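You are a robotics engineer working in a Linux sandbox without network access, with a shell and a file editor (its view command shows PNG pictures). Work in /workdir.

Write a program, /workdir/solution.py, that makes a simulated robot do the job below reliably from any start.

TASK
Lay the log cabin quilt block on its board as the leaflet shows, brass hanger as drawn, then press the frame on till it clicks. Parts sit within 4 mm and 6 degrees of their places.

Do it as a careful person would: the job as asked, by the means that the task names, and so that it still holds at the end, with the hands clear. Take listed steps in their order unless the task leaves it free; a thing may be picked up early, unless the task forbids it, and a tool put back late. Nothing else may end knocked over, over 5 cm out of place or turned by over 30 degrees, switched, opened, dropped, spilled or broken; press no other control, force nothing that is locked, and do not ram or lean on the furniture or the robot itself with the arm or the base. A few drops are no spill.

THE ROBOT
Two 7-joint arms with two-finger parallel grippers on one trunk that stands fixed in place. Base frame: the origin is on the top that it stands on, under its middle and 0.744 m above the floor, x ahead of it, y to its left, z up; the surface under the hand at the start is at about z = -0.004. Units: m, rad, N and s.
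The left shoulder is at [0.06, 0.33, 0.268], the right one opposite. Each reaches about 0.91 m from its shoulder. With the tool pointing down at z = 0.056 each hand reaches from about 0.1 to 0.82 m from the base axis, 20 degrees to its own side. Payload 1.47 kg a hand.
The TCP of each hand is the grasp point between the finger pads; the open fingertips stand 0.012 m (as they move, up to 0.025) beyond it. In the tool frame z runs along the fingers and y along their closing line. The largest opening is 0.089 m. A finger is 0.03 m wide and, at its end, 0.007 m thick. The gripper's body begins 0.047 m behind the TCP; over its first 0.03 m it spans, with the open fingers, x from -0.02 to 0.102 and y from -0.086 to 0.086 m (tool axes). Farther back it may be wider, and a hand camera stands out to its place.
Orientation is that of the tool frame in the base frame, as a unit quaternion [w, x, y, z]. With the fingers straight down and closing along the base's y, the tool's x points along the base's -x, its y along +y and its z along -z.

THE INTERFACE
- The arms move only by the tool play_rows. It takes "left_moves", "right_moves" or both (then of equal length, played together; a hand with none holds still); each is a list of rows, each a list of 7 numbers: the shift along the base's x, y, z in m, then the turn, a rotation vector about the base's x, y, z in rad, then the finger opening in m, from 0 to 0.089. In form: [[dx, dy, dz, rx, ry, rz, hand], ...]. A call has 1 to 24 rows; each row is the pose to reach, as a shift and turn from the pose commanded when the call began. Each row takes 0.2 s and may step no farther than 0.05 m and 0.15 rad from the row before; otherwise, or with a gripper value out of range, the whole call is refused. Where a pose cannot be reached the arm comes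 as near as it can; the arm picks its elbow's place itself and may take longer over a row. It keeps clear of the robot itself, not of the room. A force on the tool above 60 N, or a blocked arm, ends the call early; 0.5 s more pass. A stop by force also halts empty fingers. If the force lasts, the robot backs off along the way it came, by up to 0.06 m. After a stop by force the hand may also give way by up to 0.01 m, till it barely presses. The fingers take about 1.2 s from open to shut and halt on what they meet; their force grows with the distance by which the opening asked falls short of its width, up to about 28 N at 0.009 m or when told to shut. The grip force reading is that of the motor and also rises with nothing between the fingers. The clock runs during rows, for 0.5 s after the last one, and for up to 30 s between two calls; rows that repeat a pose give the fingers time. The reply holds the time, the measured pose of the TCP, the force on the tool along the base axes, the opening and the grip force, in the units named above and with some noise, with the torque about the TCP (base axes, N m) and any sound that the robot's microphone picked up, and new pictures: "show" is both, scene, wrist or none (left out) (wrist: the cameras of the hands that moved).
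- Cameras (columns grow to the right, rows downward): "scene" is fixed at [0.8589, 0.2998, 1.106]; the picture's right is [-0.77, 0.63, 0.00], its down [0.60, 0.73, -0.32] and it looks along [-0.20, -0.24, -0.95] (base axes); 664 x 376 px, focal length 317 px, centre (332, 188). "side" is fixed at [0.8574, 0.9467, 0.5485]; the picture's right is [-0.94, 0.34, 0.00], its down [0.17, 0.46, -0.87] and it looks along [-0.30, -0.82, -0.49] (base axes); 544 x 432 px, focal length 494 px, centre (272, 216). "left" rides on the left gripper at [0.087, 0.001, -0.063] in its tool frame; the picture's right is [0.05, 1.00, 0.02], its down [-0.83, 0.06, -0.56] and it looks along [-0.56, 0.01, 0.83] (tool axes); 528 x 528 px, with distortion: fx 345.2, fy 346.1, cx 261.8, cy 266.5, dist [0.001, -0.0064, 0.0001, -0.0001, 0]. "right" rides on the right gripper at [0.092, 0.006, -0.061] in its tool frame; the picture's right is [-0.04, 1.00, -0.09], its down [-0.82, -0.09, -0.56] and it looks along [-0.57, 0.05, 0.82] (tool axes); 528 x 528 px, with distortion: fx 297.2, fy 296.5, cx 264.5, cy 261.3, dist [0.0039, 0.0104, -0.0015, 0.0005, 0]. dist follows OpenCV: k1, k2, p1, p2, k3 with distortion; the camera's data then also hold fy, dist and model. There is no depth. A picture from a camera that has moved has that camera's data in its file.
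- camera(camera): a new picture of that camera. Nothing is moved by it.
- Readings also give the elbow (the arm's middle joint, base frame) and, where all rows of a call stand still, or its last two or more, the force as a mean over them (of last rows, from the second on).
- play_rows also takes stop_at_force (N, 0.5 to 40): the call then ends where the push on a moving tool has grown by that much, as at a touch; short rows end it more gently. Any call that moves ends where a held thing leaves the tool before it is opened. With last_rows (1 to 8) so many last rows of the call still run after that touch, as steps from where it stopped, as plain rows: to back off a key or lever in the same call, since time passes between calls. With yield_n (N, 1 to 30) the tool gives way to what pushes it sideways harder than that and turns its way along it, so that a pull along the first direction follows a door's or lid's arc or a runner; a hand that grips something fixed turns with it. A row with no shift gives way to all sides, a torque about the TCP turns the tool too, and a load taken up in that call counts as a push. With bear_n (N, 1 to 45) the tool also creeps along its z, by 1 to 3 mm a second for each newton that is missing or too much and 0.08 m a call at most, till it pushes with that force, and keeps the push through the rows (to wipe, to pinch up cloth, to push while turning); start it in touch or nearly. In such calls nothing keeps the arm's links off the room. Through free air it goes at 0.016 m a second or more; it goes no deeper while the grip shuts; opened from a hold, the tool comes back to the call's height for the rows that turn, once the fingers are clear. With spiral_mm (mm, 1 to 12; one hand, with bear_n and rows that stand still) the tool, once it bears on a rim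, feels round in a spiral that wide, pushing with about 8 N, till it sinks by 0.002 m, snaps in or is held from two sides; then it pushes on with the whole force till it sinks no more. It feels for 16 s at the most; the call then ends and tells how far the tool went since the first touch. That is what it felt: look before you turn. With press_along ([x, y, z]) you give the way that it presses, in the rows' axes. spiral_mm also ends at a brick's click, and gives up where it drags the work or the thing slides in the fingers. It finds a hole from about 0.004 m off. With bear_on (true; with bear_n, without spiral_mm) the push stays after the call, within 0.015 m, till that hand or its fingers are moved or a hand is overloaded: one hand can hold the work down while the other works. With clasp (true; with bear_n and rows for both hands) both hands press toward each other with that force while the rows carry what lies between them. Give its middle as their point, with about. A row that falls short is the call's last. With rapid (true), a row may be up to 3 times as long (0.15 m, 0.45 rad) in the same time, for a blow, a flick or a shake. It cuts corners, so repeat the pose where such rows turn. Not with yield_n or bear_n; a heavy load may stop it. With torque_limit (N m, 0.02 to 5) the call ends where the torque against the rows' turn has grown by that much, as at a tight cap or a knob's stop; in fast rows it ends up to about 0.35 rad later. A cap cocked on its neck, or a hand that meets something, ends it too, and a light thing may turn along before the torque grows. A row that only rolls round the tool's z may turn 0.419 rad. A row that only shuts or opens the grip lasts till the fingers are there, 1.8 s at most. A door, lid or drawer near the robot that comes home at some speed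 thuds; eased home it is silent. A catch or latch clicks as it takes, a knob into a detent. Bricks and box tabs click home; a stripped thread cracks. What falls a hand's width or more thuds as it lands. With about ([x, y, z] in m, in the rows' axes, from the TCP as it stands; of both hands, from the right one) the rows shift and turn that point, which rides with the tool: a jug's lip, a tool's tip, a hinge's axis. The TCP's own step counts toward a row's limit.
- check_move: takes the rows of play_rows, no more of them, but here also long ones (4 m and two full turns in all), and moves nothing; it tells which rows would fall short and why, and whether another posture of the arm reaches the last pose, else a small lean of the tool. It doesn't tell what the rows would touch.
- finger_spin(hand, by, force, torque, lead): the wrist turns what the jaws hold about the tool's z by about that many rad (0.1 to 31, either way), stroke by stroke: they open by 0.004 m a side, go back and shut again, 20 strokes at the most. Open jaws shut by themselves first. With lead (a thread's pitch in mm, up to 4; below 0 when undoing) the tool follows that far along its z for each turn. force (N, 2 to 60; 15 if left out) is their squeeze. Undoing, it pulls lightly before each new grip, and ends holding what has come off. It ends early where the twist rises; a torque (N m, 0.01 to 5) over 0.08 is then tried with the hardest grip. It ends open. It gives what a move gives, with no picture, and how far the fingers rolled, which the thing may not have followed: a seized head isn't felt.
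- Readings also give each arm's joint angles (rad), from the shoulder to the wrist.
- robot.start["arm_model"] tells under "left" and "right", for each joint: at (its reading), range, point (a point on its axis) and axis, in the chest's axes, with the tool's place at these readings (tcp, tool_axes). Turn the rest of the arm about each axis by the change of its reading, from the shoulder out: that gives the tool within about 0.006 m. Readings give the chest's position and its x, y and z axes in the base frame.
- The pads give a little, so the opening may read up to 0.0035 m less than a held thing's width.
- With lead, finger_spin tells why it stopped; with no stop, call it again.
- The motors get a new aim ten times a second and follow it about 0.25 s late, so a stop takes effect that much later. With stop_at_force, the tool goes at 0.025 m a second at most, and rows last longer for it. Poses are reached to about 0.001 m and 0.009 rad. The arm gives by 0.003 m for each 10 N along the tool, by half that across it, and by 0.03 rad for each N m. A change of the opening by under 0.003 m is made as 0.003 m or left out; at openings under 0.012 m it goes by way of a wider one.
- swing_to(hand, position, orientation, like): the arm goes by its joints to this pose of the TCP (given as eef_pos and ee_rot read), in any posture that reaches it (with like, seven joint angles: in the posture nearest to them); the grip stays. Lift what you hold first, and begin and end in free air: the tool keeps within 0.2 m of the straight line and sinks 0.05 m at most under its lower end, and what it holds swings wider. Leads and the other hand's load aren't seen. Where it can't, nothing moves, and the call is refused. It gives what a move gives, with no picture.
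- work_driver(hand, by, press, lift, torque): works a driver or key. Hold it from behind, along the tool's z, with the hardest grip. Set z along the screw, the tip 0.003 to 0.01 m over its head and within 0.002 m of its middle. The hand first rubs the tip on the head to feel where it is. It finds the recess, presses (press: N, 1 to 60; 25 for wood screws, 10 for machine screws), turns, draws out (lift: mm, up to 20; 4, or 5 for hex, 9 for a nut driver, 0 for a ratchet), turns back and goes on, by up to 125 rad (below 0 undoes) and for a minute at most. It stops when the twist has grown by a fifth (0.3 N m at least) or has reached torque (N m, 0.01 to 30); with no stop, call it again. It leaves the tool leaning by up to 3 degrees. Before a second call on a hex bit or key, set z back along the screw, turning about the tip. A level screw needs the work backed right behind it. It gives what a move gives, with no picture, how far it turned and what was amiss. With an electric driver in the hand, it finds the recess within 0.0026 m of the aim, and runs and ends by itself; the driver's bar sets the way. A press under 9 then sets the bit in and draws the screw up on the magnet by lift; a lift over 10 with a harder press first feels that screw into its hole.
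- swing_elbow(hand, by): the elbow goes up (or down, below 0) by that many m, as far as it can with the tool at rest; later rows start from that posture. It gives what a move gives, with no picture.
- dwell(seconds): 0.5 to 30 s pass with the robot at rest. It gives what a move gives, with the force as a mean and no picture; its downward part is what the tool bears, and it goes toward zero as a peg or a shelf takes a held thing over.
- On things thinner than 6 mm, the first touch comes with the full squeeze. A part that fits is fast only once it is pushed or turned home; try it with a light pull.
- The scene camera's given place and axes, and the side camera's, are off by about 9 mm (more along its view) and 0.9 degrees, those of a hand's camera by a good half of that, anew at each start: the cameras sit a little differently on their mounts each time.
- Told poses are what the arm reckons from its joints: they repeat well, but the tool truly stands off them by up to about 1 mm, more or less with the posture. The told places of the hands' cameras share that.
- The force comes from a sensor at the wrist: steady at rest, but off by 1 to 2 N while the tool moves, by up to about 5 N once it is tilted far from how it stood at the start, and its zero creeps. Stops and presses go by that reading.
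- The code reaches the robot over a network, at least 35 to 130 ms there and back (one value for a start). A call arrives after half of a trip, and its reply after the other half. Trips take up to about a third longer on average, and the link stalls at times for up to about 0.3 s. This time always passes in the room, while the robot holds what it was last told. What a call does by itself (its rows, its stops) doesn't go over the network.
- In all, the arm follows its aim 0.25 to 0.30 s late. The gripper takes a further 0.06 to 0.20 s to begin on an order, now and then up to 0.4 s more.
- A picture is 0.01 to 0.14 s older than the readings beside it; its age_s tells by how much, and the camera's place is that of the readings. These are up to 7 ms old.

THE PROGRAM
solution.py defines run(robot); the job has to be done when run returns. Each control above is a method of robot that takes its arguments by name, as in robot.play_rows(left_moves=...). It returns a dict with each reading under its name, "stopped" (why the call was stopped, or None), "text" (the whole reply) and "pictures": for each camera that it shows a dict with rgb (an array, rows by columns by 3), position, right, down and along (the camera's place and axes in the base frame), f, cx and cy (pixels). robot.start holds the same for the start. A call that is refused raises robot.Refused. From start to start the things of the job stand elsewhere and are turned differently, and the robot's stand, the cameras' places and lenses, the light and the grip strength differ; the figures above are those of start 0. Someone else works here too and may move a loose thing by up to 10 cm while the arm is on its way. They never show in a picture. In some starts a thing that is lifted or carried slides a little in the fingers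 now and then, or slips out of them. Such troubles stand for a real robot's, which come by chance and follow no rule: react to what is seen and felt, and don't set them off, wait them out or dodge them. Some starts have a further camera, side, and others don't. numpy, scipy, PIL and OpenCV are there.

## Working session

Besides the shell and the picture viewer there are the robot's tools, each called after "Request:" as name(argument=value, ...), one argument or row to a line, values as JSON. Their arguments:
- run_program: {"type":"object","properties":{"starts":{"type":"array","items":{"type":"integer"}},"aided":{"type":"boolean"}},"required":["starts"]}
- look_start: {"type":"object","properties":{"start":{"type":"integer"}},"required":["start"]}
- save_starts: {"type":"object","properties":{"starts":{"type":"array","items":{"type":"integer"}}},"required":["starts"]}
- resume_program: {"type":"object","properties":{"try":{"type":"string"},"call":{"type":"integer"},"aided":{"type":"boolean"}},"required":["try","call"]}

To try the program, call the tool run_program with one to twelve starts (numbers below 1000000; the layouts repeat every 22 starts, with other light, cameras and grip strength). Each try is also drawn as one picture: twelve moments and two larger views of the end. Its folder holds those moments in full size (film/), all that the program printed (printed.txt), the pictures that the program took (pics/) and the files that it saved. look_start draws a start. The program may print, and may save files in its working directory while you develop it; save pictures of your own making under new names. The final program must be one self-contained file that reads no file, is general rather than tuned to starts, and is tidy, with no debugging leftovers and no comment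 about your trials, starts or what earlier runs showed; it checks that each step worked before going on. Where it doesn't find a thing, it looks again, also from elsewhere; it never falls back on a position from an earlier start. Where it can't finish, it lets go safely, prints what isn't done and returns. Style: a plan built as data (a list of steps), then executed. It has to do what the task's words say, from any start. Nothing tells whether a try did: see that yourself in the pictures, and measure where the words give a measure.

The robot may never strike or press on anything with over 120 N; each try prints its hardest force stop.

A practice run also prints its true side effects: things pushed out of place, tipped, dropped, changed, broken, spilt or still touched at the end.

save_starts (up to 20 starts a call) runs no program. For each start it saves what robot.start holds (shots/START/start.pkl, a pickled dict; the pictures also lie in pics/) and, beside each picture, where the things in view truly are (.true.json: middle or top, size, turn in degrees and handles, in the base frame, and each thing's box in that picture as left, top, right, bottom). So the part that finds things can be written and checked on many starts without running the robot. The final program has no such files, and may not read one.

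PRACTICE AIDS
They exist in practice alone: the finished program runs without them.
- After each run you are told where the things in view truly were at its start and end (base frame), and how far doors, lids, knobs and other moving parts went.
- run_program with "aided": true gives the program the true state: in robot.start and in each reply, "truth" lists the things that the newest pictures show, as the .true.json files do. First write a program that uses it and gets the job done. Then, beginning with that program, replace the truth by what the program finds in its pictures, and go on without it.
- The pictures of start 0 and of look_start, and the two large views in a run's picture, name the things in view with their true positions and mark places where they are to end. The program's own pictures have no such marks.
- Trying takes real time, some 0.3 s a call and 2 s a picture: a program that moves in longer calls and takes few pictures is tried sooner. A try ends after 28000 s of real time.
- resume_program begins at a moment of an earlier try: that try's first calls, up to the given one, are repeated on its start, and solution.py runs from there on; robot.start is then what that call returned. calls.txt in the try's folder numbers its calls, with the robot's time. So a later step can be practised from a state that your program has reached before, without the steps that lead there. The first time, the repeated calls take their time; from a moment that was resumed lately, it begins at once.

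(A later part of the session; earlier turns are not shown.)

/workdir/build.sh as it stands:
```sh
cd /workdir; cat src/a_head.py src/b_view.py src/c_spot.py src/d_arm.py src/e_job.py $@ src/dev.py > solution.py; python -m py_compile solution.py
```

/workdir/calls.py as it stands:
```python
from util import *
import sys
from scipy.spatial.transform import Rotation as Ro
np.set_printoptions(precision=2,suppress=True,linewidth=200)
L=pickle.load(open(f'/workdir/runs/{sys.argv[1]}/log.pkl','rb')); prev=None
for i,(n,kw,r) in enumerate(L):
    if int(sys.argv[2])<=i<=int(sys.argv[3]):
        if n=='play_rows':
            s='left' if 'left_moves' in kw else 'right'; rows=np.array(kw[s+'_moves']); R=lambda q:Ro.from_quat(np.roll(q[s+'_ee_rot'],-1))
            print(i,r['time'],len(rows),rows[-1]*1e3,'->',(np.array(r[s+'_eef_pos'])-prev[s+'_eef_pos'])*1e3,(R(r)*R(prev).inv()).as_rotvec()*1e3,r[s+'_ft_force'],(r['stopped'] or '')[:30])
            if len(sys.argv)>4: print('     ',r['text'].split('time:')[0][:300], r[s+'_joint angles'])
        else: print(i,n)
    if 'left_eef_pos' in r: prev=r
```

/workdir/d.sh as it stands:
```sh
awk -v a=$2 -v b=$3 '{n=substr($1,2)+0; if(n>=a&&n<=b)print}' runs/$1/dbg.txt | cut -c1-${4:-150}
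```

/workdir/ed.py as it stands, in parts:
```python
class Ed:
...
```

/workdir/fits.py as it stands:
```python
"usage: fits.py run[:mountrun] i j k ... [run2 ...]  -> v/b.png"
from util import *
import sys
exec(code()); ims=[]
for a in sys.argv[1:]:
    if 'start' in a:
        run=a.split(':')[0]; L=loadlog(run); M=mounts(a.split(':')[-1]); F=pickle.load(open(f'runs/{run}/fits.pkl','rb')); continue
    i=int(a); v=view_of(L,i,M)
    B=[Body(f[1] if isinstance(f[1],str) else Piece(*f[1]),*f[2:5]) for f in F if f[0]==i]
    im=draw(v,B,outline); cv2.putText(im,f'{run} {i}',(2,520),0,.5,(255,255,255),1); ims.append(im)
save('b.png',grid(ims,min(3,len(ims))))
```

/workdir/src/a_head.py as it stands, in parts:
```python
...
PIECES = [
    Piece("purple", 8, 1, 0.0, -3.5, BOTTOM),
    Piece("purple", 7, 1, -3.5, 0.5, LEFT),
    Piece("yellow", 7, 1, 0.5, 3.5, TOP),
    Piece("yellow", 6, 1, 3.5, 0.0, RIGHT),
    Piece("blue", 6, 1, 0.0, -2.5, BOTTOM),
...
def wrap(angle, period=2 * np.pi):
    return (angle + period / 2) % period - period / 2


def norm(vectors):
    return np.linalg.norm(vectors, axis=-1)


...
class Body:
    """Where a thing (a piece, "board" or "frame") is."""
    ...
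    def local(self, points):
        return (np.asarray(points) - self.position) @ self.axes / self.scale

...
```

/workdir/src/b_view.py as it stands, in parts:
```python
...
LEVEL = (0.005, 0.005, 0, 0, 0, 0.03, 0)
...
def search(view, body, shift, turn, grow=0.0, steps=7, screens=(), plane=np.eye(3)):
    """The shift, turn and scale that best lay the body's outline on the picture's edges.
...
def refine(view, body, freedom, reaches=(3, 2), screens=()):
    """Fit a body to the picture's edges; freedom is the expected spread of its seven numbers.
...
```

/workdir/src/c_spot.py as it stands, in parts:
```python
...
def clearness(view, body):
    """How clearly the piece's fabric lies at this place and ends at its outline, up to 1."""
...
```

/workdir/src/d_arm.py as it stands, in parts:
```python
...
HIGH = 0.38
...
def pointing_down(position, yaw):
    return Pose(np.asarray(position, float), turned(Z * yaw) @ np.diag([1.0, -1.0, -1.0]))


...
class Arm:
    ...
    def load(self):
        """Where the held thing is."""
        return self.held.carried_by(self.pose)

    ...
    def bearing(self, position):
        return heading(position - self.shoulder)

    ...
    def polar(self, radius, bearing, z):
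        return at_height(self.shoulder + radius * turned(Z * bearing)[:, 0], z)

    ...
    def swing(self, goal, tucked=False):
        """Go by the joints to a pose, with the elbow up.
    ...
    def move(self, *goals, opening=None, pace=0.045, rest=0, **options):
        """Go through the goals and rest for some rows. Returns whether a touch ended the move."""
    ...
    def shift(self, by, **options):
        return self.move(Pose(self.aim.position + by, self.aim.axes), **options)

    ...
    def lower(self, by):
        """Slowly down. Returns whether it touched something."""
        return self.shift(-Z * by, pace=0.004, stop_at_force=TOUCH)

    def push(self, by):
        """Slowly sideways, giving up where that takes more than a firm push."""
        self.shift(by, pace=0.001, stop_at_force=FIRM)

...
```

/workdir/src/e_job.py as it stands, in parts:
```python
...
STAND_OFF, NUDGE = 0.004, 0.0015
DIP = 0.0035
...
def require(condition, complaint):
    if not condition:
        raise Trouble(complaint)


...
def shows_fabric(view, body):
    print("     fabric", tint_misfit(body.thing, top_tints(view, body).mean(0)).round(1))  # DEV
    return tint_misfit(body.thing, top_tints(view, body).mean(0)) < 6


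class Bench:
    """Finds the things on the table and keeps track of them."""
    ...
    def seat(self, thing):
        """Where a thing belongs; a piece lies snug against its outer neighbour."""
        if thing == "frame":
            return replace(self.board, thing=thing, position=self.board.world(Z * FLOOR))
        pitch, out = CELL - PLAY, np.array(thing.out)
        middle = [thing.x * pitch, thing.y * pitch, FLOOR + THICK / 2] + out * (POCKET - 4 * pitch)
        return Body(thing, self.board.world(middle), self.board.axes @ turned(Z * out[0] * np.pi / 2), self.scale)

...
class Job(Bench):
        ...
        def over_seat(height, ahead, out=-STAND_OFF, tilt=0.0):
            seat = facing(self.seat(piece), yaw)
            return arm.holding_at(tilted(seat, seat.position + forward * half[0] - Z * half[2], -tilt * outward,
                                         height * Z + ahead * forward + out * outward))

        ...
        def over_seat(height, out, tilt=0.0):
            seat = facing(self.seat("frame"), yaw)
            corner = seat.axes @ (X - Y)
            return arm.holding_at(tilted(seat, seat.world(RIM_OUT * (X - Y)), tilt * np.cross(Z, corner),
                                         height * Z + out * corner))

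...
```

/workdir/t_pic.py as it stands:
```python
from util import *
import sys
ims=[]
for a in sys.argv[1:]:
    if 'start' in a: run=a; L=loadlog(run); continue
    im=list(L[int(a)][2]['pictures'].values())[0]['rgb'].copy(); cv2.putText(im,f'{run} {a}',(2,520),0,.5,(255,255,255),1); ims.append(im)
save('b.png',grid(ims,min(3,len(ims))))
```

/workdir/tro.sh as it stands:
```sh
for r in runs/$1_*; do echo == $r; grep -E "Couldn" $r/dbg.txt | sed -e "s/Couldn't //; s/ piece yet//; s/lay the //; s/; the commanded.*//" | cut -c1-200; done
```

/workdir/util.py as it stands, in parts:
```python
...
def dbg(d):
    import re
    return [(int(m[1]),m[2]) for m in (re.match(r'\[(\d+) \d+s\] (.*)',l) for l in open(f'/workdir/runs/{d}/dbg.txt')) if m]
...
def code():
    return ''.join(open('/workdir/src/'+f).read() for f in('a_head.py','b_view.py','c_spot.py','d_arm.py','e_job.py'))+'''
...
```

```bash
cd /workdir && sh build.sh; cut -c1-220 runs/021_start7/dbg.txt; python t_pic.py 020_start7 231 021_start7 1
```

```text
[0 362s] stopped in row 1 (left hand): the force on the tool passed its limit at 60 N (the readings are from after the stop); the commanded pose is now the measured one [0.6114, 0.0413, 0.0584] [-0.1, -1.1, 4.9] [-0.1, -
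[1 362s] {'name': 'quilt strip', 'centre': [0.586, 0.43, 0.012], 'size': [0.042, 0.021, 0.017], 'yaw': 136.0, 'tilt': 0, 'foot_top_z': [0.004, 0.02]}
[1 362s] {'name': 'quilt strip', 'centre': [0.502, -0.196, 0.012], 'size': [0.063, 0.021, 0.017], 'yaw': -93.0, 'tilt': 0, 'foot_top_z': [0.003, 0.02]}
[1 362s] {'name': 'quilt strip', 'centre': [0.625, 0.345, 0.012], 'size': [0.063, 0.021, 0.017], 'yaw': 61.0, 'tilt': 0, 'foot_top_z': [0.004, 0.02]}
[1 362s] {'name': 'quilt strip', 'centre': [0.46, -0.337, 0.012], 'size': [0.084, 0.021, 0.017], 'yaw': -99.0, 'tilt': 0, 'foot_top_z': [0.003, 0.02]}
[1 362s] {'name': 'quilt strip', 'centre': [0.68, -0.246, 0.012], 'size': [0.084, 0.021, 0.017], 'yaw': -101.0, 'tilt': 0, 'foot_top_z': [0.003, 0.02]}
[1 362s] {'name': 'quilt strip', 'centre': [0.45, -0.213, 0.012], 'size': [0.105, 0.021, 0.017], 'yaw': -88.0, 'tilt': 0, 'foot_top_z': [0.003, 0.02]}
[1 362s] {'name': 'quilt strip', 'centre': [0.672, -0.366, 0.012], 'size': [0.105, 0.021, 0.017], 'yaw': 87.0, 'tilt': 0, 'foot_top_z': [0.003, 0.02]}
[1 362s] {'name': 'quilt strip', 'centre': [0.611, 0.041, 0.033], 'size': [0.126, 0.021, 0.017], 'yaw': 152.0, 'tilt': 4, 'foot_top_z': [0.02, 0.046]}
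[1 362s] {'name': 'quilt strip', 'centre': [0.521, 0.035, 0.021], 'size': [0.126, 0.021, 0.017], 'yaw': -118.0, 'tilt': 0, 'foot_top_z': [0.012, 0.029]}
[1 362s] {'name': 'quilt strip', 'centre': [0.54, -0.06, 0.021], 'size': [0.147, 0.021, 0.017], 'yaw': -28.0, 'tilt': 0, 'foot_top_z': [0.012, 0.029]}
[1 362s] {'name': 'quilt strip', 'centre': [0.645, -0.043, 0.021], 'size': [0.147, 0.021, 0.017], 'yaw': -118.0, 'tilt': 1, 'foot_top_z': [0.012, 0.029]}
[1 362s] {'name': 'quilt strip', 'centre': [0.619, 0.066, 0.021], 'size': [0.168, 0.021, 0.017], 'yaw': 152.0, 'tilt': 0, 'foot_top_z': [0.012, 0.029]}
[1 362s] {'name': 'backing board', 'centre': [0.578, -0.011, 0.01], 'size': [0.21, 0.235, 0.021], 'yaw': 152.0, 'tilt': 0, 'foot_top_z': [0.0, 0.021]}
[2 363s] [0.6116, 0.0416, 0.0584] [0.0, -0.7, 4.8] [-0.11, -0.21, -0.06]
```

View /workdir/v/b.png

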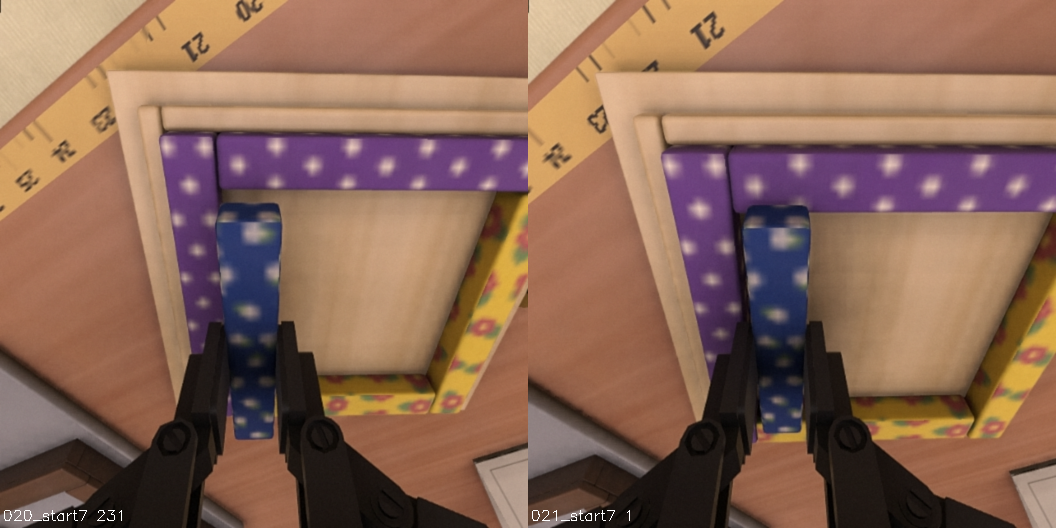

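```bash
cd /workdir && cat > src/x_diag.py <<'E'

def run(robot):
    def show(r): print(r["stopped"], r["left_eef_pos"], r["left_ft_force"], r["left_torque"], r["left_finger_force"])
    def pic():
        r = robot.camera(camera="left")
        print([(t["centre"], t["tilt"]) for t in r["truth"] if t["name"] in ("quilt strip", "backing board")][-6:])
    show(robot.start); pic()
    show(robot.dwell(seconds=2))
    for z in (0.001, -0.001, 0.001, -0.001, 0.001):
        show(robot.play_rows(left_moves=[[0, 0, z, 0, 0, 0, 0.0135]]))
    pic()
E
sh build.sh src/x_diag.py
```

```text
(no output)
```

Request:
resume_program(
  try="020_start7",
  call=236,
  aided=true,
)

```text
start 7: the program ran to its end; ended at 367 s after 8 calls; force stops 0; side effects: block is still touched; picture: runs/022_start7/film.png
truly, at the start (base frame, m): hearth square middle [0.603, -0.382, 0.012], turned 99.0 degrees; quilt strip middle [0.586, 0.43, 0.012], turned 136.0 degrees; quilt strip middle [0.501, -0.196, 0.012], turned -93.0 degrees; quilt strip middle [0.625, 0.345, 0.012], turned 61.0 degrees; quilt strip middle [0.46, -0.337, 0.012], turned -99.0 degrees; quilt strip middle [0.68, -0.246, 0.012], turned -101.0 degrees; quilt strip middle [0.45, -0.213, 0.012], turned -88.0 degrees; quilt strip middle [0.672, -0.366, 0.012], turned 87.0 degrees; quilt strip middle [0.626, 0.504, 0.008], turned 180.0 degrees; quilt strip middle [0.511, -0.329, 0.012], turned -92.0 degrees; quilt strip middle [0.578, 0.319, 0.012], turned 87.0 degrees; quilt strip middle [0.607, -0.257, 0.012], turned -99.0 degrees; quilt strip middle [0.561, -0.318, 0.012], turned -98.0 degrees; block frame middle [0.443, 0.337, 0.015], turned -88.0 degrees; strip tray middle [0.561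, -0.293, 0.005], turned 84.0 degrees; backing board middle [0.578, -0.014, 0.01], turned 151.0 degrees
truly, at the end (base frame, m): hearth square middle [0.603, -0.382, 0.012], turned 99.0 degrees; quilt strip middle [0.586, 0.43, 0.012], turned 136.0 degrees; quilt strip middle [0.502, -0.196, 0.012], turned -93.0 degrees; quilt strip middle [0.625, 0.345, 0.012], turned 61.0 degrees; quilt strip middle [0.46, -0.337, 0.012], turned -99.0 degrees; quilt strip middle [0.68, -0.246, 0.012], turned -101.0 degrees; quilt strip middle [0.45, -0.213, 0.012], turned -88.0 degrees; quilt strip middle [0.672, -0.366, 0.012], turned 87.0 degrees; quilt strip middle [0.609, 0.043, 0.03], turned 152.0 degrees; quilt strip middle [0.521, 0.033, 0.021], turned -118.0 degrees; quilt strip middle [0.541, -0.062, 0.021], turned -28.0 degrees; quilt strip middle [0.646, -0.046, 0.021], turned -119.0 degrees; quilt strip middle [0.621, 0.063, 0.021], turned 151.0 degrees; block frame middle [0.443, 0.337, 0.015], turned -88.0 degrees; backing board middle [0.58, -0.013, 0.01], turned 151.0 degrees; frame tray middle [0.496, 0.339, 0.006], turned 92.0 degrees
MB 98 real 13 0 [8 367s] [([0.609, 0.043, 0.03], 0), ([0.521, 0.033, 0.021], 0), ([0.5
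```

```bash
cd /workdir && sh build.sh; cut -c1-320 runs/022_start7/dbg.txt; sh tro.sh 019 | cut -c1-150; cat runs/022_start7/printed.txt
```

```text
[0 361s] stopped in row 9 (left hand): the force on the tool changed by as much as was asked; the commanded pose now lies on the row's line, as far along as the tool got [0.6099, 0.043, 0.0542] [0.1, -0.7, 0.6] [0.02, 0.08, 0.01] 22.7
[1 361s] [([0.609, 0.043, 0.029], 0), ([0.521, 0.033, 0.021], 0), ([0.541, -0.062, 0.021], 0), ([0.646, -0.046, 0.021], 0), ([0.622, 0.063, 0.021], 0), ([0.58, -0.013, 0.01], 0)]
[2 363s] None [0.61, 0.043, 0.0542] [-0.3, -0.5, 0.2] [-0.04, 0.07, 0.01] 23.2
[3 364s] None [0.6099, 0.0433, 0.0551] [0.5, -0.4, -0.1] [0.05, 0.07, 0.0] 23.3
[4 365s] None [0.6098, 0.0428, 0.0543] [0.4, -0.7, 0.5] [0.07, 0.07, 0.0] 23.2
[5 366s] None [0.6098, 0.0432, 0.0549] [0.6, -0.2, 0.1] [0.02, 0.09, 0.0] 23.1
[6 366s] None [0.6099, 0.0429, 0.0543] [0.4, -0.1, -0.1] [0.01, 0.07, 0.0] 23.4
[7 367s] None [0.6097, 0.0432, 0.055] [0.5, -0.3, 0.3] [0.04, 0.09, 0.01] 23.6
[8 367s] [([0.609, 0.043, 0.03], 0), ([0.521, 0.033, 0.021], 0), ([0.541, -0.062, 0.021], 0), ([0.646, -0.046, 0.021], 0), ([0.621, 0.063, 0.021], 0), ([0.58, -0.013, 0.01], 0)]
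== runs/019_start0
[122 198s] purple 7 x 1: it slid in the fingers
[145 238s] purple 7 x 1: it slid in the fingers
[208 323s] yellow 7 x 1: it slid in the fingers
[271 415s] yellow 6 x 1: it slid in the fingers
[533 758s] teal 3 x 1: it slid in the fingers
[596 850s] cream 3 x 1: it slid in the fingers
[658 933s] cream 2 x 1: it slid in the fingers
[682 972s] cream 2 x 1: it slid in the fingers
[706 1010s] cream 2 x 1: it slid in the fingers
[730 1050s] cream 2 x 1: it slid in the fingers
[754 1088s] cream 2 x 1: it slid in the fingers
[807 1165s] red 2 x 2: nothing was felt there
[825 1188s] red 2 x 2: it slid in the fingers
== runs/019_start1
[109 188s] purple 8 x 1: the right arm didn't arrive (stopped in row 11 (right hand): the arm was blocked (upper arm on something outside)
[136 230s] purple 8 x 1: the right arm didn't arrive (stopped in row 11 (right hand): the arm was blocked (upper arm on something outside)
[163 272s] purple 8 x 1: the right arm didn't arrive (stopped in row 11 (right hand): the arm was blocked (upper arm on something outside)
[189 311s] purple 8 x 1: the right arm didn't arrive (stopped in row 11 (right hand): the arm was blocked (upper arm on something outside)
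[216 352s] purple 8 x 1: the right arm didn't arrive (stopped in row 11 (right hand): the arm was blocked (upper arm on something outside)
[243 394s] purple 8 x 1: the right arm didn't arrive (stopped in row 11 (right hand): the arm was blocked (upper arm on something outside)
[269 433s] purple 8 x 1: the right arm didn't arrive (it fell short)
[296 474s] purple 8 x 1: the right arm didn't arrive (it fell short)
[322 512s] purple 8 x 1: the right arm didn't arrive (it fell short)
[348 553s] purple 8 x 1: the right arm didn't arrive (it fell short)
[374 594s] purple 8 x 1: the right arm didn't arrive (it fell short)
[400 632s] purple 8 x 1: the right arm didn't arrive (it fell short)
== runs/019_start18
[120 183s] purple 7 x 1: the fingers had no room beside it
[410 565s] pink 4 x 1: it slid in the fingers
[446 616s] pink 4 x 1: it slid in the fingers
[478 662s] pink 4 x 1: it slid in the fingers
[510 705s] pink 4 x 1: it slid in the fingers
[542 751s] pink 4 x 1: it slid in the fingers
[574 795s] pink 4 x 1: it slid in the fingers
[606 838s] pink 4 x 1: it slid in the fingers
[629 873s] pink 4 x 1: it slid in the fingers
[662 920s] pink 4 x 1: it slid in the fingers
[799 1101s] cream 3 x 1: it slid in the fingers
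== runs/019_start19
[70 123s] purple 8 x 1: it slid in the fingers
[212 304s] yellow 6 x 1: it slid in the fingers
[550 728s] cream 2 x 1: it slid in the fingers
== runs/019_start5
[112 192s] purple 7 x 1: it slid in the fingers
[299 471s] blue 5 x 1: the right arm didn't arrive (stopped in row 8 (right hand): the held thing left the tool
[324 502s] blue 5 x 1: the fingers had no room beside it
[455 677s] teal 4 x 1: it slid in the fingers
[557 828s] cream 3 x 1: it slid in the fingers
[582 865s] cream 3 x 1: it slid in the fingers
[650 958s] cream 2 x 1: the left arm didn't arrive (stopped in row 5 (left hand): the force on the tool passed its limit at 116 N (the readings are fr
[675 989s] cream 2 x 1: the fingers had no room beside it
[778 1138s] set the frame on yet: its corner didn't go over the rim
== runs/019_start8
[156 244s] yellow 7 x 1: it slid in the fingers
[180 284s] yellow 7 x 1: it slid in the fingers
[504 730s] teal 4 x 1: it isn't under the fingers
MB 98 real 13 0 [8 367s] [([0.609, 0.043, 0.03], 0), ([0.521, 0.033, 0.021], 0), ([0.5
```

```bash
cd /workdir && sh d.sh 019_start5 622 690 150; python calls.py 019_start5 638 652; python - <<'E'
import pickle,numpy as np
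L=pickle.load(open('runs/019_start5/log.pkl','rb'))
for i in range(646,652):
    n,kw,r=L[i]
    print(i,n,{k:(np.array(v)[:,:3]*1e3).round(1).tolist() if 'moves' in k else v for k,v in kw.items()})
    print('   ',r['left_eef_pos'],r['left_ft_force'],r['left_torque'],r['left_finger_gap'],r.get('heard'))
E
python tr.py 019_start5 630 700 4
```

```text
[625 923s]    board [0.87, 0.88] [-1.7677 -0.1997] 0.0028
[625 923s]    laid 1.0 [ 0.3911 -0.203 ] 0.004
[625 923s]      fabric 1.3
[625 923s] LAY cream 2 x 1 piece
[630 933s]    close left 1.0 [0.6179 0.4184 0.008 ] [ 0.5095  1.6726 -1.8038]
[634 939s]    top 1.67 4.01
[637 942s]    hover 0.67 0.63 [0.9994 0.2291 0.    ] 0.0023
[644 951s]    room False
[650 958s] Couldn't lay the cream 2 x 1 piece yet: the left arm didn't arrive (stopped in row 5 (left hand): the force on the tool passed its limit at
[651 959s] LAY cream 2 x 1 piece
[654 962s]    close left 1.0 [0.6146 0.4104 0.0078] [-3.3495 -7.9715 -0.2302]
[658 969s]    top 1.84 3.95
[661 972s]    hover 0.72 0.66 [0.6387 1.0505 0.    ] -0.0016
[668 981s]    room False
[675 989s] Couldn't lay the cream 2 x 1 piece yet: the fingers had no room beside it
[676 991s] LAY cream 2 x 1 piece
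[678 996s]    close left 1.0 [0.6245 0.4122 0.0076] [ 9.9266  1.8045 -0.2054]
[682 1006s]    top 2.0 3.91
[685 1009s]    hover 0.78 0.54 [-2.0217  1.2991  0.    ] -0.013
[688 1014s]    gap 0.0191 0.0189 7.7
[689 1014s]    held 0.67 [-0.3206 -0.1001 -0.4084] [-0.     -0.0024  0.0006] [ 0.0721  0.0966 25.3835]
638 943.3 2 [ 0.65 -0.75  0.    0.    0.    2.32 24.91] -> [ 0.9 -0.3  0. ] [0. 0. 0.] [-0.1, 0.6, -0.5] 
639 944.8 4 [  0.     0.   -15.5    0.     0.     0.    24.91] -> [ 0.2  0.1 -8.8] [0. 0. 0.] [-0.4, 0.7, 0.3] stopped in row 4 (left hand): 
640 945.7 1 [ 0.    0.   38.92  0.    0.    0.   24.91] -> [-1.  -0.6 38.1] [0. 0. 0.] [0.0, 0.3, -0.6] 
641 946.6 1 [16.28  8.69  0.    0.    0.    0.   24.91] -> [17.1  8.7  0.8] [0. 0. 0.] [-0.2, 0.5, -0.5] 
642 948.2 3 [0. 0. 0. 0. 0. 0. 0.] -> [-0.2  0.  -0.4] [0. 0. 0.] [-0.1, 0.5, -0.4] 
643 949.1 1 [  0.   0. -30.   0.   0.   0.   0.] -> [  0.6  -0.1 -28.5] [0. 0. 0.] [-0.2, 0.5, 0.1] 
644 950.6 4 [  0.   0. -16.   0.   0.   0.   0.] -> [ -0.4   0.5 -16.9] [ 2.74  0.69 -0.  ] [-0.5, 0.4, 0.6] 
645 951.7 2 [ 0.  0. 46.  0.  0.  0.  0.] -> [-0.8  0.1 45.9] [-2.74 -0.69  0.  ] [-0.1, 0.5, -0.8] 
646 952.6 1 [-16.28  -8.69   0.     0.     0.     0.     0.  ] -> [-15.5  -8.5  -0.4] [0. 0. 0.] [-0.1, 0.6, -0.2] 
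647 953.6 1 [  0.   0. -30.   0.   0.   0.   0.] -> [ -0.7   0.1 -29.9] [0. 0. 0.] [-0.3, 0.4, -0.6] 
648 955.1 4 [  0.   0. -16.   0.   0.   0.   0.] -> [ 1.   0.  -7.9] [ 2.74  0.69 -0.  ] [-0.4, 0.2, 0.7] stopped in row 4 (left hand): 
649 956.1 2 [ 0.  0. -2.  0.  0.  0.  0.] -> [0. 0. 0.] [0. 0. 0.] [-2.2, -0.2, 3.8] 
650 957.6 6 [9.7  5.18 0.   0.   0.   0.   0.  ] -> [3.6 0.7 0.1] [-2.75 -0.68 -2.74] [-0.3, 0.6, 0.1] stopped in row 5 (left hand): 
651 959.3 5 [ 0.  0. 45.  0.  0.  0.  0.] -> [ 0.3 -0.2 44.8] [ 0.   -0.    2.74] [-0.3, 0.6, -0.7] 
652 960.2 1 [ 0.    0.    1.44 -0.   -0.    0.    0.  ] -> [-0.1 -0.1  2.2] [0. 0. 0.] [-0.1, 0.5, -0.6] 
646 play_rows {'left_moves': [[-16.3, -8.7, 0.0]]}
    [0.6187, 0.4179, 0.0795] [-0.1, 0.6, -0.2] [-0.08, -0.01, 0.01] 0.0 None
647 play_rows {'left_moves': [[0.0, 0.0, -30.0]]}
    [0.618, 0.418, 0.0496] [-0.3, 0.4, -0.6] [-0.04, -0.03, 0.01] 0.0 None
648 play_rows {'left_moves': [[0.0, 0.0, -4.0], [0.0, 0.0, -8.0], [0.0, 0.0, -12.0], [0.0, 0.0, -16.0]], 'stop_at_force': 3.0}
    [0.619, 0.418, 0.0417] [-0.4, 0.2, 0.7] [-0.03, 0.0, 0.02] 0.0 None
649 play_rows {'left_moves': [[0.0, 0.0, -2.0], [0.0, 0.0, -2.0]]}
    [0.619, 0.418, 0.0417] [-2.2, -0.2, 3.8] [-0.02, 0.04, 0.02] 0.0 None
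650 play_rows {'left_moves': [[1.6, 0.9, 0.0], [3.2, 1.7, 0.0], [4.9, 2.6, 0.0], [6.5, 3.4, 0.0], [8.1, 4.3, 0.0], [9.7, 5.2, 0.0]]}
    [0.6226, 0.4187, 0.0418] [-0.3, 0.6, 0.1] [-0.11, -0.05, 0.03] 0.0 None
651 play_rows {'left_moves': [[0.0, 0.0, 15.0], [0.0, 0.0, 30.0], [0.0, 0.0, 45.0], [0.0, 0.0, 45.0], [0.0, 0.0, 45.0]]}
    [0.6229, 0.4185, 0.0866] [-0.3, 0.6, -0.7] [-0.08, -0.04, 0.02] 0.0 None
692 [529.4  16.7] [ 0.4 -0.3] pi4(-1,0) te4(-0,0) te3(1,-1) cr3(-2,-1)
694 [529.2  16.7] [ 0.6 -0.3] pi4(-2,0) te4(0,0) te3(1,-1) cr3(-2,-1)
```

```bash
cd /workdir && sh d.sh 020_start2 690 800 130; python tr.py 020_start2 690 770 4; sh d.sh 020_start9 56 70 150; python - <<'E'
import pickle,numpy as np
L=pickle.load(open('runs/020_start9/log.pkl','rb'))
for i in range(55,65):
    n,kw,r=L[i]
    print(i,n,{k:(np.array(v)[-1]*1e3).round(0).tolist() if 'moves' in k else np.round(v,2).tolist() if isinstance(v,list) else v for k,v in kw.items()})
    if 'left_eef_pos' in r: print('   ',r['left_eef_pos'],r['right_eef_pos'],r['left_joint angles'],r['right_joint angles'])
E
```

```text
[697 1057s]    close left 1.0 [ 0.5826 -0.1016  0.0026] [-0.7856  0.5775 -1.2502]
[701 1066s]    top 1.1 3.88
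[704 1070s]    hover 0.91 0.86 [-0.1528 -0.2503  0.    ] -0.005
[707 1075s]    gap 0.0368 0.0366 9.3
[708 1075s]    held 0.86 [-0.1885 -0.0554 -0.5865] [-0.      0.0043 -0.    ] [-0.7002  0.0513 22.5925]
[711 1079s]      slip [0 0] 0.94 0.94
[711 1079s]    board [0.77] [-0.0466 -0.1427] 0.0003
[713 1080s]      slip [0 0] 0.94 0.94
[713 1080s]    board [0.8] [0.0319 0.1883] -0.0002
[715 1082s]    stuck
[718 1090s]    put [-0.1776 -0.3291 -0.6472]
[725 1100s]    board [1.0, 1.0] [-0.0568  0.1433] -0.0002
[729 1108s]    felt -0.12
[735 1114s]    board [0.86, 0.86] [0.1113 0.072 ] 0.0006
[739 1123s]    felt -0.05
[745 1129s]    board [0.88, 0.88] [-0.175  -0.3505] 0.0007
[749 1138s]    felt -0.03
[755 1144s]    board [0.97, 0.91] [0.1584 0.4237] -0.001
[759 1152s]    felt -0.03
[762 1156s] Couldn't lay the red 2 x 2 piece yet: it didn't go in
[763 1158s] LAY red 2 x 2 piece
[767 1164s]    close left 1.0 [ 0.5822 -0.1021  0.0018] [-0.1832 -0.2319 -1.3005]
[771 1172s]    top 1.85 3.78
[774 1176s]    hover 0.81 0.97 [0.9032 0.4169 0.    ] -0.0019
[777 1180s]    gap 0.0368 0.0366 8.7
[778 1180s]    held 1.0 [-0.2155 -0.1723 -0.6357] [ 0.      0.0084 -0.0014] [-0.7042  0.1595 23.2346]
[781 1184s]      slip [0 0] 0.94 0.94
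[781 1184s]    board [0.91] [-0.2406 -0.2751] -0.0002
[783 1186s]      slip [0 0] 0.95 0.95
[783 1186s]    board [0.81] [ 0.1967 -0.1019] 0.0012
[786 1189s]    pushed [ 0.   0.5 -0.1] -1.94
[788 1191s]    down 8.78 [ 0.1  0.4 -0.2] [-0.07  0.01 -0.01] 0.0
[790 1194s]    down 8.78 [-0.6  0.7  1.6] [-0.08  0.03 -0.02] 0.0
[792 1196s]    down 8.88 [0.1 0.7 0.3] [-0.1   0.04 -0.02] 0.0
[799 1205s]    felt -0.11
711 [578.8 119.1] [0.6 0.2] te4(-0,-0) te3(2,-1) cr3(1,-1) cr2(-0,-1)
713 [578.6 119.1] [0.7 0.2] te4(-0,-0) te3(2,-1) cr3(1,-1) cr2(-0,-1)
725 [578.6 118.9] [0.8 0.4] te4(-0,0) te3(2,-1) cr3(1,-1) cr2(-1,-1)
735 [578.4 119. ] [0.9 0.3] te4(-1,0) te3(2,-1) cr3(1,-2) cr2(-1,-1)
745 [578.8 119.1] [0.6 0.3] te4(-0,-0) te3(2,-1) cr3(0,-1) cr2(-0,-0)
755 [578.4 118.9] [1.  0.4] te4(-0,0) te3(2,-1) cr3(1,-2) cr2(-1,-1)
[56 93s] cal [ 0.5743  0.1411 -0.0034] 1.0 0.93
[56 93s] mount [-0.0023  0.0062 -0.0021 -0.0059 -0.     -0.0027] [ 0.5777  0.1409 -0.0026] 1.0063595434087085 0.24895028632596328
[56 93s] hanger [0.2878 0.0198 0.0158 0.0173]
[56 93s] purple 8 x 1 piece 1.0 [ 0.5246 -0.1726  0.0072]
[56 93s] purple 7 x 1 piece 1.0 [ 0.5717 -0.1249  0.0086]
[56 93s] yellow 7 x 1 piece 1.0 [0.6342 0.4094 0.0102]
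[56 93s] yellow 6 x 1 piece 1.0 [ 0.4837 -0.2153  0.0091]
[56 93s] blue 6 x 1 piece 0.91 [0.6952 0.4589 0.0084]
[56 93s] blue 5 x 1 piece 0.96 [ 0.436  -0.0877  0.0097]
[56 93s] pink 5 x 1 piece 1.0 [ 0.6369 -0.238   0.0118]
[56 93s] pink 4 x 1 piece 0.99 [ 0.4191 -0.2633  0.0088]
[56 93s] teal 4 x 1 piece 1.0 [ 0.6226 -0.1302  0.0103]
[56 93s] teal 3 x 1 piece 1.0 [0.6928 0.3405 0.0094]
[56 93s] cream 3 x 1 piece 1.0 [ 0.495  -0.0828  0.0084]
[56 93s] cream 2 x 1 piece 0.86 [0.6064 0.6382 0.0026]
[56 93s] red 2 x 2 piece 1.0 [ 0.5749 -0.2578  0.0064]
[56 93s]      square 0.48 0.96 [0.5036 0.4245 0.0033]
[56 93s]      square 0.85 0.8 [0.5028 0.424  0.0025]
[56 93s]      square 0.42 0.41 [ 0.4093 -0.2816  0.0019]
[56 93s]      square 0.36 0.39 [ 0.4229 -0.2139  0.001 ]
[56 93s]      square 0.75 0.32 [ 0.4692  0.3895 -0.0022]
[56 93s] frame 0.83 [0.5028 0.424  0.0025]
[56 93s] LAY purple 8 x 1 piece
[59 123s] Couldn't lay the purple 8 x 1 piece yet: it found no way there; nothing moved
[59 123s] LAY purple 8 x 1 piece
[62 128s]    close left 1.0 [ 0.524  -0.1717  0.0096] [-0.5916  0.853   2.3419]
[65 135s]    top -0.56 3.51
[68 137s]    hover 0.67 0.99 [-0.445   0.4044  0.    ] 0.0014
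55 play_rows {'right_moves': [26.0, -65.0, 90.0, 0.0, 0.0, -800.0, 89.0]}
    [0.3038, 0.708, 0.3799] [0.5939, 0.0683, 0.2162] [-0.033, -0.138, -0.887, 1.698, -0.106, 1.529, -0.408] [0.955, 0.829, -0.614, 0.976, 0.443, 1.449, 2.019]
56 camera {'camera': 'right'}
57 play_rows {'right_moves': [-63.0, -47.0, 165.0, 0.0, 0.0, 0.0, 89.0]}
    [0.3037, 0.708, 0.3799] [0.5306, 0.021, 0.3792] [-0.033, -0.138, -0.887, 1.698, -0.106, 1.529, -0.408] [1.038, 0.555, -0.712, 0.948, 0.358, 1.74, 2.037]
58 swing_to {'hand': 'right', 'position': [0.3, -0.71, 0.38], 'like': [0.0, -0.15, -0.91, 1.7, -0.12, 1.53, -0.4], 'orientation': [0.0, 0.97, -0.25, 0.0]}
    [0.3039, 0.7079, 0.3799] [0.3028, -0.7091, 0.3797] [-0.033, -0.138, -0.885, 1.698, -0.106, 1.529, -0.408] [-0.009, -0.133, -0.915, 1.691, -0.105, 1.538, -0.412]
59 swing_to {'hand': 'left', 'position': [0.45, -0.11, 0.38], 'like': [0.84, 0.48, 0.0, 0.95, -0.0, 1.71, -0.83], 'orientation': [0.0, -0.67, 0.74, 0.0]}
60 swing_to {'hand': 'left', 'position': [0.46, -0.1, 0.38], 'like': [0.83, 0.48, 0.0, 0.95, -0.0, 1.71, -0.38], 'orientation': [0.0, 0.82, -0.57, 0.0]}
    [0.4566, -0.1047, 0.3794] [0.3029, -0.7088, 0.3797] [0.824, 0.494, 0.016, 0.935, -0.012, 1.716, -0.374] [-0.009, -0.138, -0.911, 1.695, -0.108, 1.534, -0.407]
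61 play_rows {'left_moves': [65.0, -72.0, -235.0, 0.0, 0.0, 0.0, 89.0]}
    [0.5213, -0.1753, 0.1451] [0.303, -0.7087, 0.3796] [0.815, 0.871, 0.033, 0.993, -0.03, 1.278, -0.367] [-0.009, -0.138, -0.911, 1.695, -0.108, 1.534, -0.408]
62 camera {'camera': 'left'}
63 play_rows {'left_moves': [3.0, 3.0, -91.0, 0.0, 0.0, -455.0, 89.0]}
    [0.5239, -0.1727, 0.0549] [0.303, -0.7087, 0.3797] [0.757, 0.958, 0.115, 1.105, -0.106, 1.084, -0.792] [-0.009, -0.138, -0.911, 1.695, -0.108, 1.534, -0.408]
64 play_rows {'left_moves': [0.0, 0.0, 0.0, 0.0, 0.0, 0.0, 0.0]}
    [0.5238, -0.172, 0.0541] [0.303, -0.7087, 0.3796] [0.759, 0.958, 0.113, 1.108, -0.106, 1.082, -0.792] [-0.009, -0.138, -0.911, 1.695, -0.108, 1.534, -0.408]
```

```bash
cd /workdir && cat > t_hole.py <<'E'
from util import *
import sys
exec(code())
for run in sys.argv[1:]:
    run=run.split('/')[-1]; D=dbg(run); k=[i for i,t in D if t.startswith('LAY red')]
    if not k: continue
    L=pickle.load(open(f'runs/{run}/log.pkl','rb')); F=pickle.load(open(f'runs/{run}/fits.pkl','rb')); j=Bench.__new__(Bench)
    f=[f for f in F if f[0]>k[0] and f[1]=='board' and f[5]>.4][0]; j.board=Body(*f[1:5]); T=[t for t in L[f[0]][2]['truth'] if t['name']=='quilt strip']
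    o=[];a=[]
    for p in PIECES[:12]:
        s=j.seat(p); t=min(T,key=lambda t:norm(t['centre']-s.position)); o.append((t['centre']-s.position)@j.board.axes@p.out*1e3); a.append(np.degrees(wrap(np.radians(t['yaw'])-s.yaw,np.pi)))
    o=np.array(o).reshape(3,2,2).sum(1)
    print(run,round(j.scale,3),o.round(1).tolist(),np.round(a[8:],1))
E
python t_hole.py runs/019_* runs/020_*; sh d.sh 020_start4 100 135 130;  python fits.py 020_start4 103 110 020_start2 713
```

```text
019_start0 1.056 [[-1.1, -0.1], [-1.7, -0.8], [-0.6, -1.6]] [-0. -0. -0. -0.]
019_start18 1.056 [[-1.2, -0.2], [-1.5, -0.6], [-1.9, -0.9]] [-0.3 -0.3 -0.3 -0.3]
019_start19 0.939 [[-0.0, -1.4], [-1.2, -1.8], [-0.8, -1.6]] [0. 0. 0. 0.]
019_start5 0.965 [[-1.2, 0.2], [-0.9, -0.2], [-0.5, -1.3]] [-0.4 -0.4 -0.4 -0.4]
019_start8 0.96 [[-1.4, -0.1], [-0.7, -0.4], [-1.4, -0.4]] [-0.6  0.4  0.4  0.4]
020_start1 1.068 [[-0.9, 0.1], [-1.4, -0.4], [-0.7, -1.5]] [-0.1 -0.1 -0.1 -0.1]
020_start11 1.04 [[-0.0, -0.0], [-0.3, -0.3], [-0.6, -1.5]] [-0.3 -0.3 -0.3 -0.3]
020_start2 0.925 [[-0.9, -0.9], [-1.4, -1.5], [-1.4, -1.5]] [-0.1 -0.1 -0.1 -0.1]
020_start4 0.97 [[-0.9, -0.9], [-1.1, -1.1], [-1.4, -1.9]] [0.1 0.1 0.1 0.1]
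020_start6 1.005 [[-1.4, -1.4], [-0.3, -0.6], [-2.0, -1.7]] [0.1 0.1 0.1 0.1]
020_start7 1.046 [[-0.0, -0.0], [-1.1, -0.2], [-1.2, -2.1]] [-0.1 -0.1 -0.1 -0.1]
020_start9 1.006 [[-0.3, -0.3], [-0.8, -1.0], [-0.7, -1.6]] [0.1 0.1 0.1 0.1]
[103 182s]    top -0.94 4.03
[106 185s]    hover 0.94 0.98 [-1.4026  0.4609  0.    ] -0.002
[113 194s]    room True
[120 203s] Couldn't lay the purple 7 x 1 piece yet: the fingers had no room beside it
[121 205s] LAY purple 7 x 1 piece
[123 210s]    close left 1.0 [0.5807 0.3202 0.0084] [ 9.2193 -0.8513 -0.564 ]
[127 220s]    top -0.44 3.96
[130 222s]    hover 0.91 0.98 [-0.4347  0.405   0.    ] 0.0024
[133 227s]    gap 0.0192 0.019 7.8
[134 227s]    held 0.71 [0.211  0.1734 0.5341] [-0.      0.0013  0.0009] [-0.0769 -0.1682 24.362 ]Traceback (most recent call last):
  File "/workdir/fits.py", line 8, in <module>
    i=int(a); v=view_of(L,i,M)
                ~~~~~~~^^^^^^^
  File "<string>", line 1528, in view_of
KeyError: 'camera'
```

```bash
cd /workdir && cat ed.py; python - <<'E'
from util import *
import collections
c=collections.Counter()
for s in range(42):
    for t in load(s)[1]: c[t['name'],t['tilt']]+=1
print(c)
from ed import Ed
e=Ed('e_job.py')
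e('''        body, share = refine(view, search(view, body, 0.008, 0.02 if flat else 0.1, steps=8), LEVEL)
        plainly = share if body.thing == "frame" else clearness(view, body)
        print("   hover", round(share, 2), round(plainly, 2), before.local(body.position) * 1e3, round(wrap(body.yaw - before.yaw), 4))  # DEV
        lenient = body.thing != "frame" and (not flat or self.failures > 2)
        require(plainly > 0.3 or lenient and shows_fabric(view, body), "it isn't under the fingers")
''','''        fits = [refine(view, guess, LEVEL) for guess in (body, search(view, body, 0.008, 0.02 if flat else 0.1))]
        body, share = max(fits, key=lambda fit: plainness(view, *fit))
        print("   hover", round(share, 2), round(plainness(view, body, share), 2), before.local(body.position) * 1e3, round(wrap(body.yaw - before.yaw), 4))  # DEV
        lenient = body.thing != "frame" and (not flat or self.failures > 2)
        require(plainness(view, body, share) > 0.4 or lenient and shows_fabric(view, body),
                "it isn't under the fingers")
''')
e('''class Bench:''','''def plainness(view, body, share):
    """How plainly a view shows a body, of whose outline this share lies on edges."""
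    return share + (0.1 if body.thing == "frame" else 2 * clearness(view, body))


class Bench:''')
e('''        arm.shift(Z * 0.001)
''','''        arm.push(Z * 0.001)
''')
e('''        forward = np.cross(Z, outward)

''','''        forward, aside = np.cross(Z, outward), np.zeros(3)

''')
e("height * Z + ahead * forward + out * outward))","height * Z + ahead * forward + out * outward + aside))")
e('''        arm.move(over_seat(wall + 0.004, slack - STAND_OFF, tilt=slope))
        if arm.lower(0.004 + DIP):
            print("   stuck")  # DEV
            return False
''','''        for aside in FEEL_ROUND @ self.board.axes.T:
            arm.move(over_seat(wall + 0.004, slack - STAND_OFF, tilt=slope))
            if not arm.lower(0.004 + DIP):
                break
            print("   stuck", aside * 1e3)  # DEV
            arm.push(Z * 0.003)
        else:
            return False
''')
e('''DIP = 0.0035
''','''DIP = 0.0035
# Where a piece lands on a neighbour, it is tried again by so much to the side.
FEEL_ROUND = 0.0011 * np.array([(0, 0, 0), (1, 1, 0), (-1, -1, 0), (1, -1, 0), (-1, 1, 0)])
''')
e=Ed('d_arm.py')
e('''        self.shift(-Z * 0.002, rest=1)
        for by in shifts:
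''','''        for by in -Z * 0.002, *shifts:
''')
e('''"""Slowly sideways, giving up''','''"""Slowly, giving up''')
e('''        low, high = np.transpose(self.model["range"])
''','''        bearings = self.bearing(self.aim.position), self.bearing(goal.position)
        if np.ptp(bearings) > 1.5:
            self.swing(pointing_down(self.polar(0.45, np.mean(bearings), HIGH), np.mean(bearings)), tucked=True)
        low, high = np.transpose(self.model["range"])
''')
E
sh build.sh
```

```text
class Ed:
    def __init__(s,p): s.p='/workdir/src/'+p; s.s=open(s.p).read()
    def __call__(s,a,b):
        assert s.s.count(a)==1,(s.s.count(a),a)
        s.s=s.s.replace(a,b); open(s.p,'w').write(s.s); return s
    def between(s,a,b,new):
        i=s.s.index(a); j=s.s.index(b,i); s.s=s.s[:i]+new+s.s[j:]; open(s.p,'w').write(s.s); return s
Counter({('quilt strip', 0): 501, ('hearth square', 0): 42, ('block frame', 0): 42, ('leaflet', 0): 41, ('backing board', 0): 23, ('strip tray', 0): 20, ('quilt strip', 19): 2, ('quilt strip', 14): 1})
```

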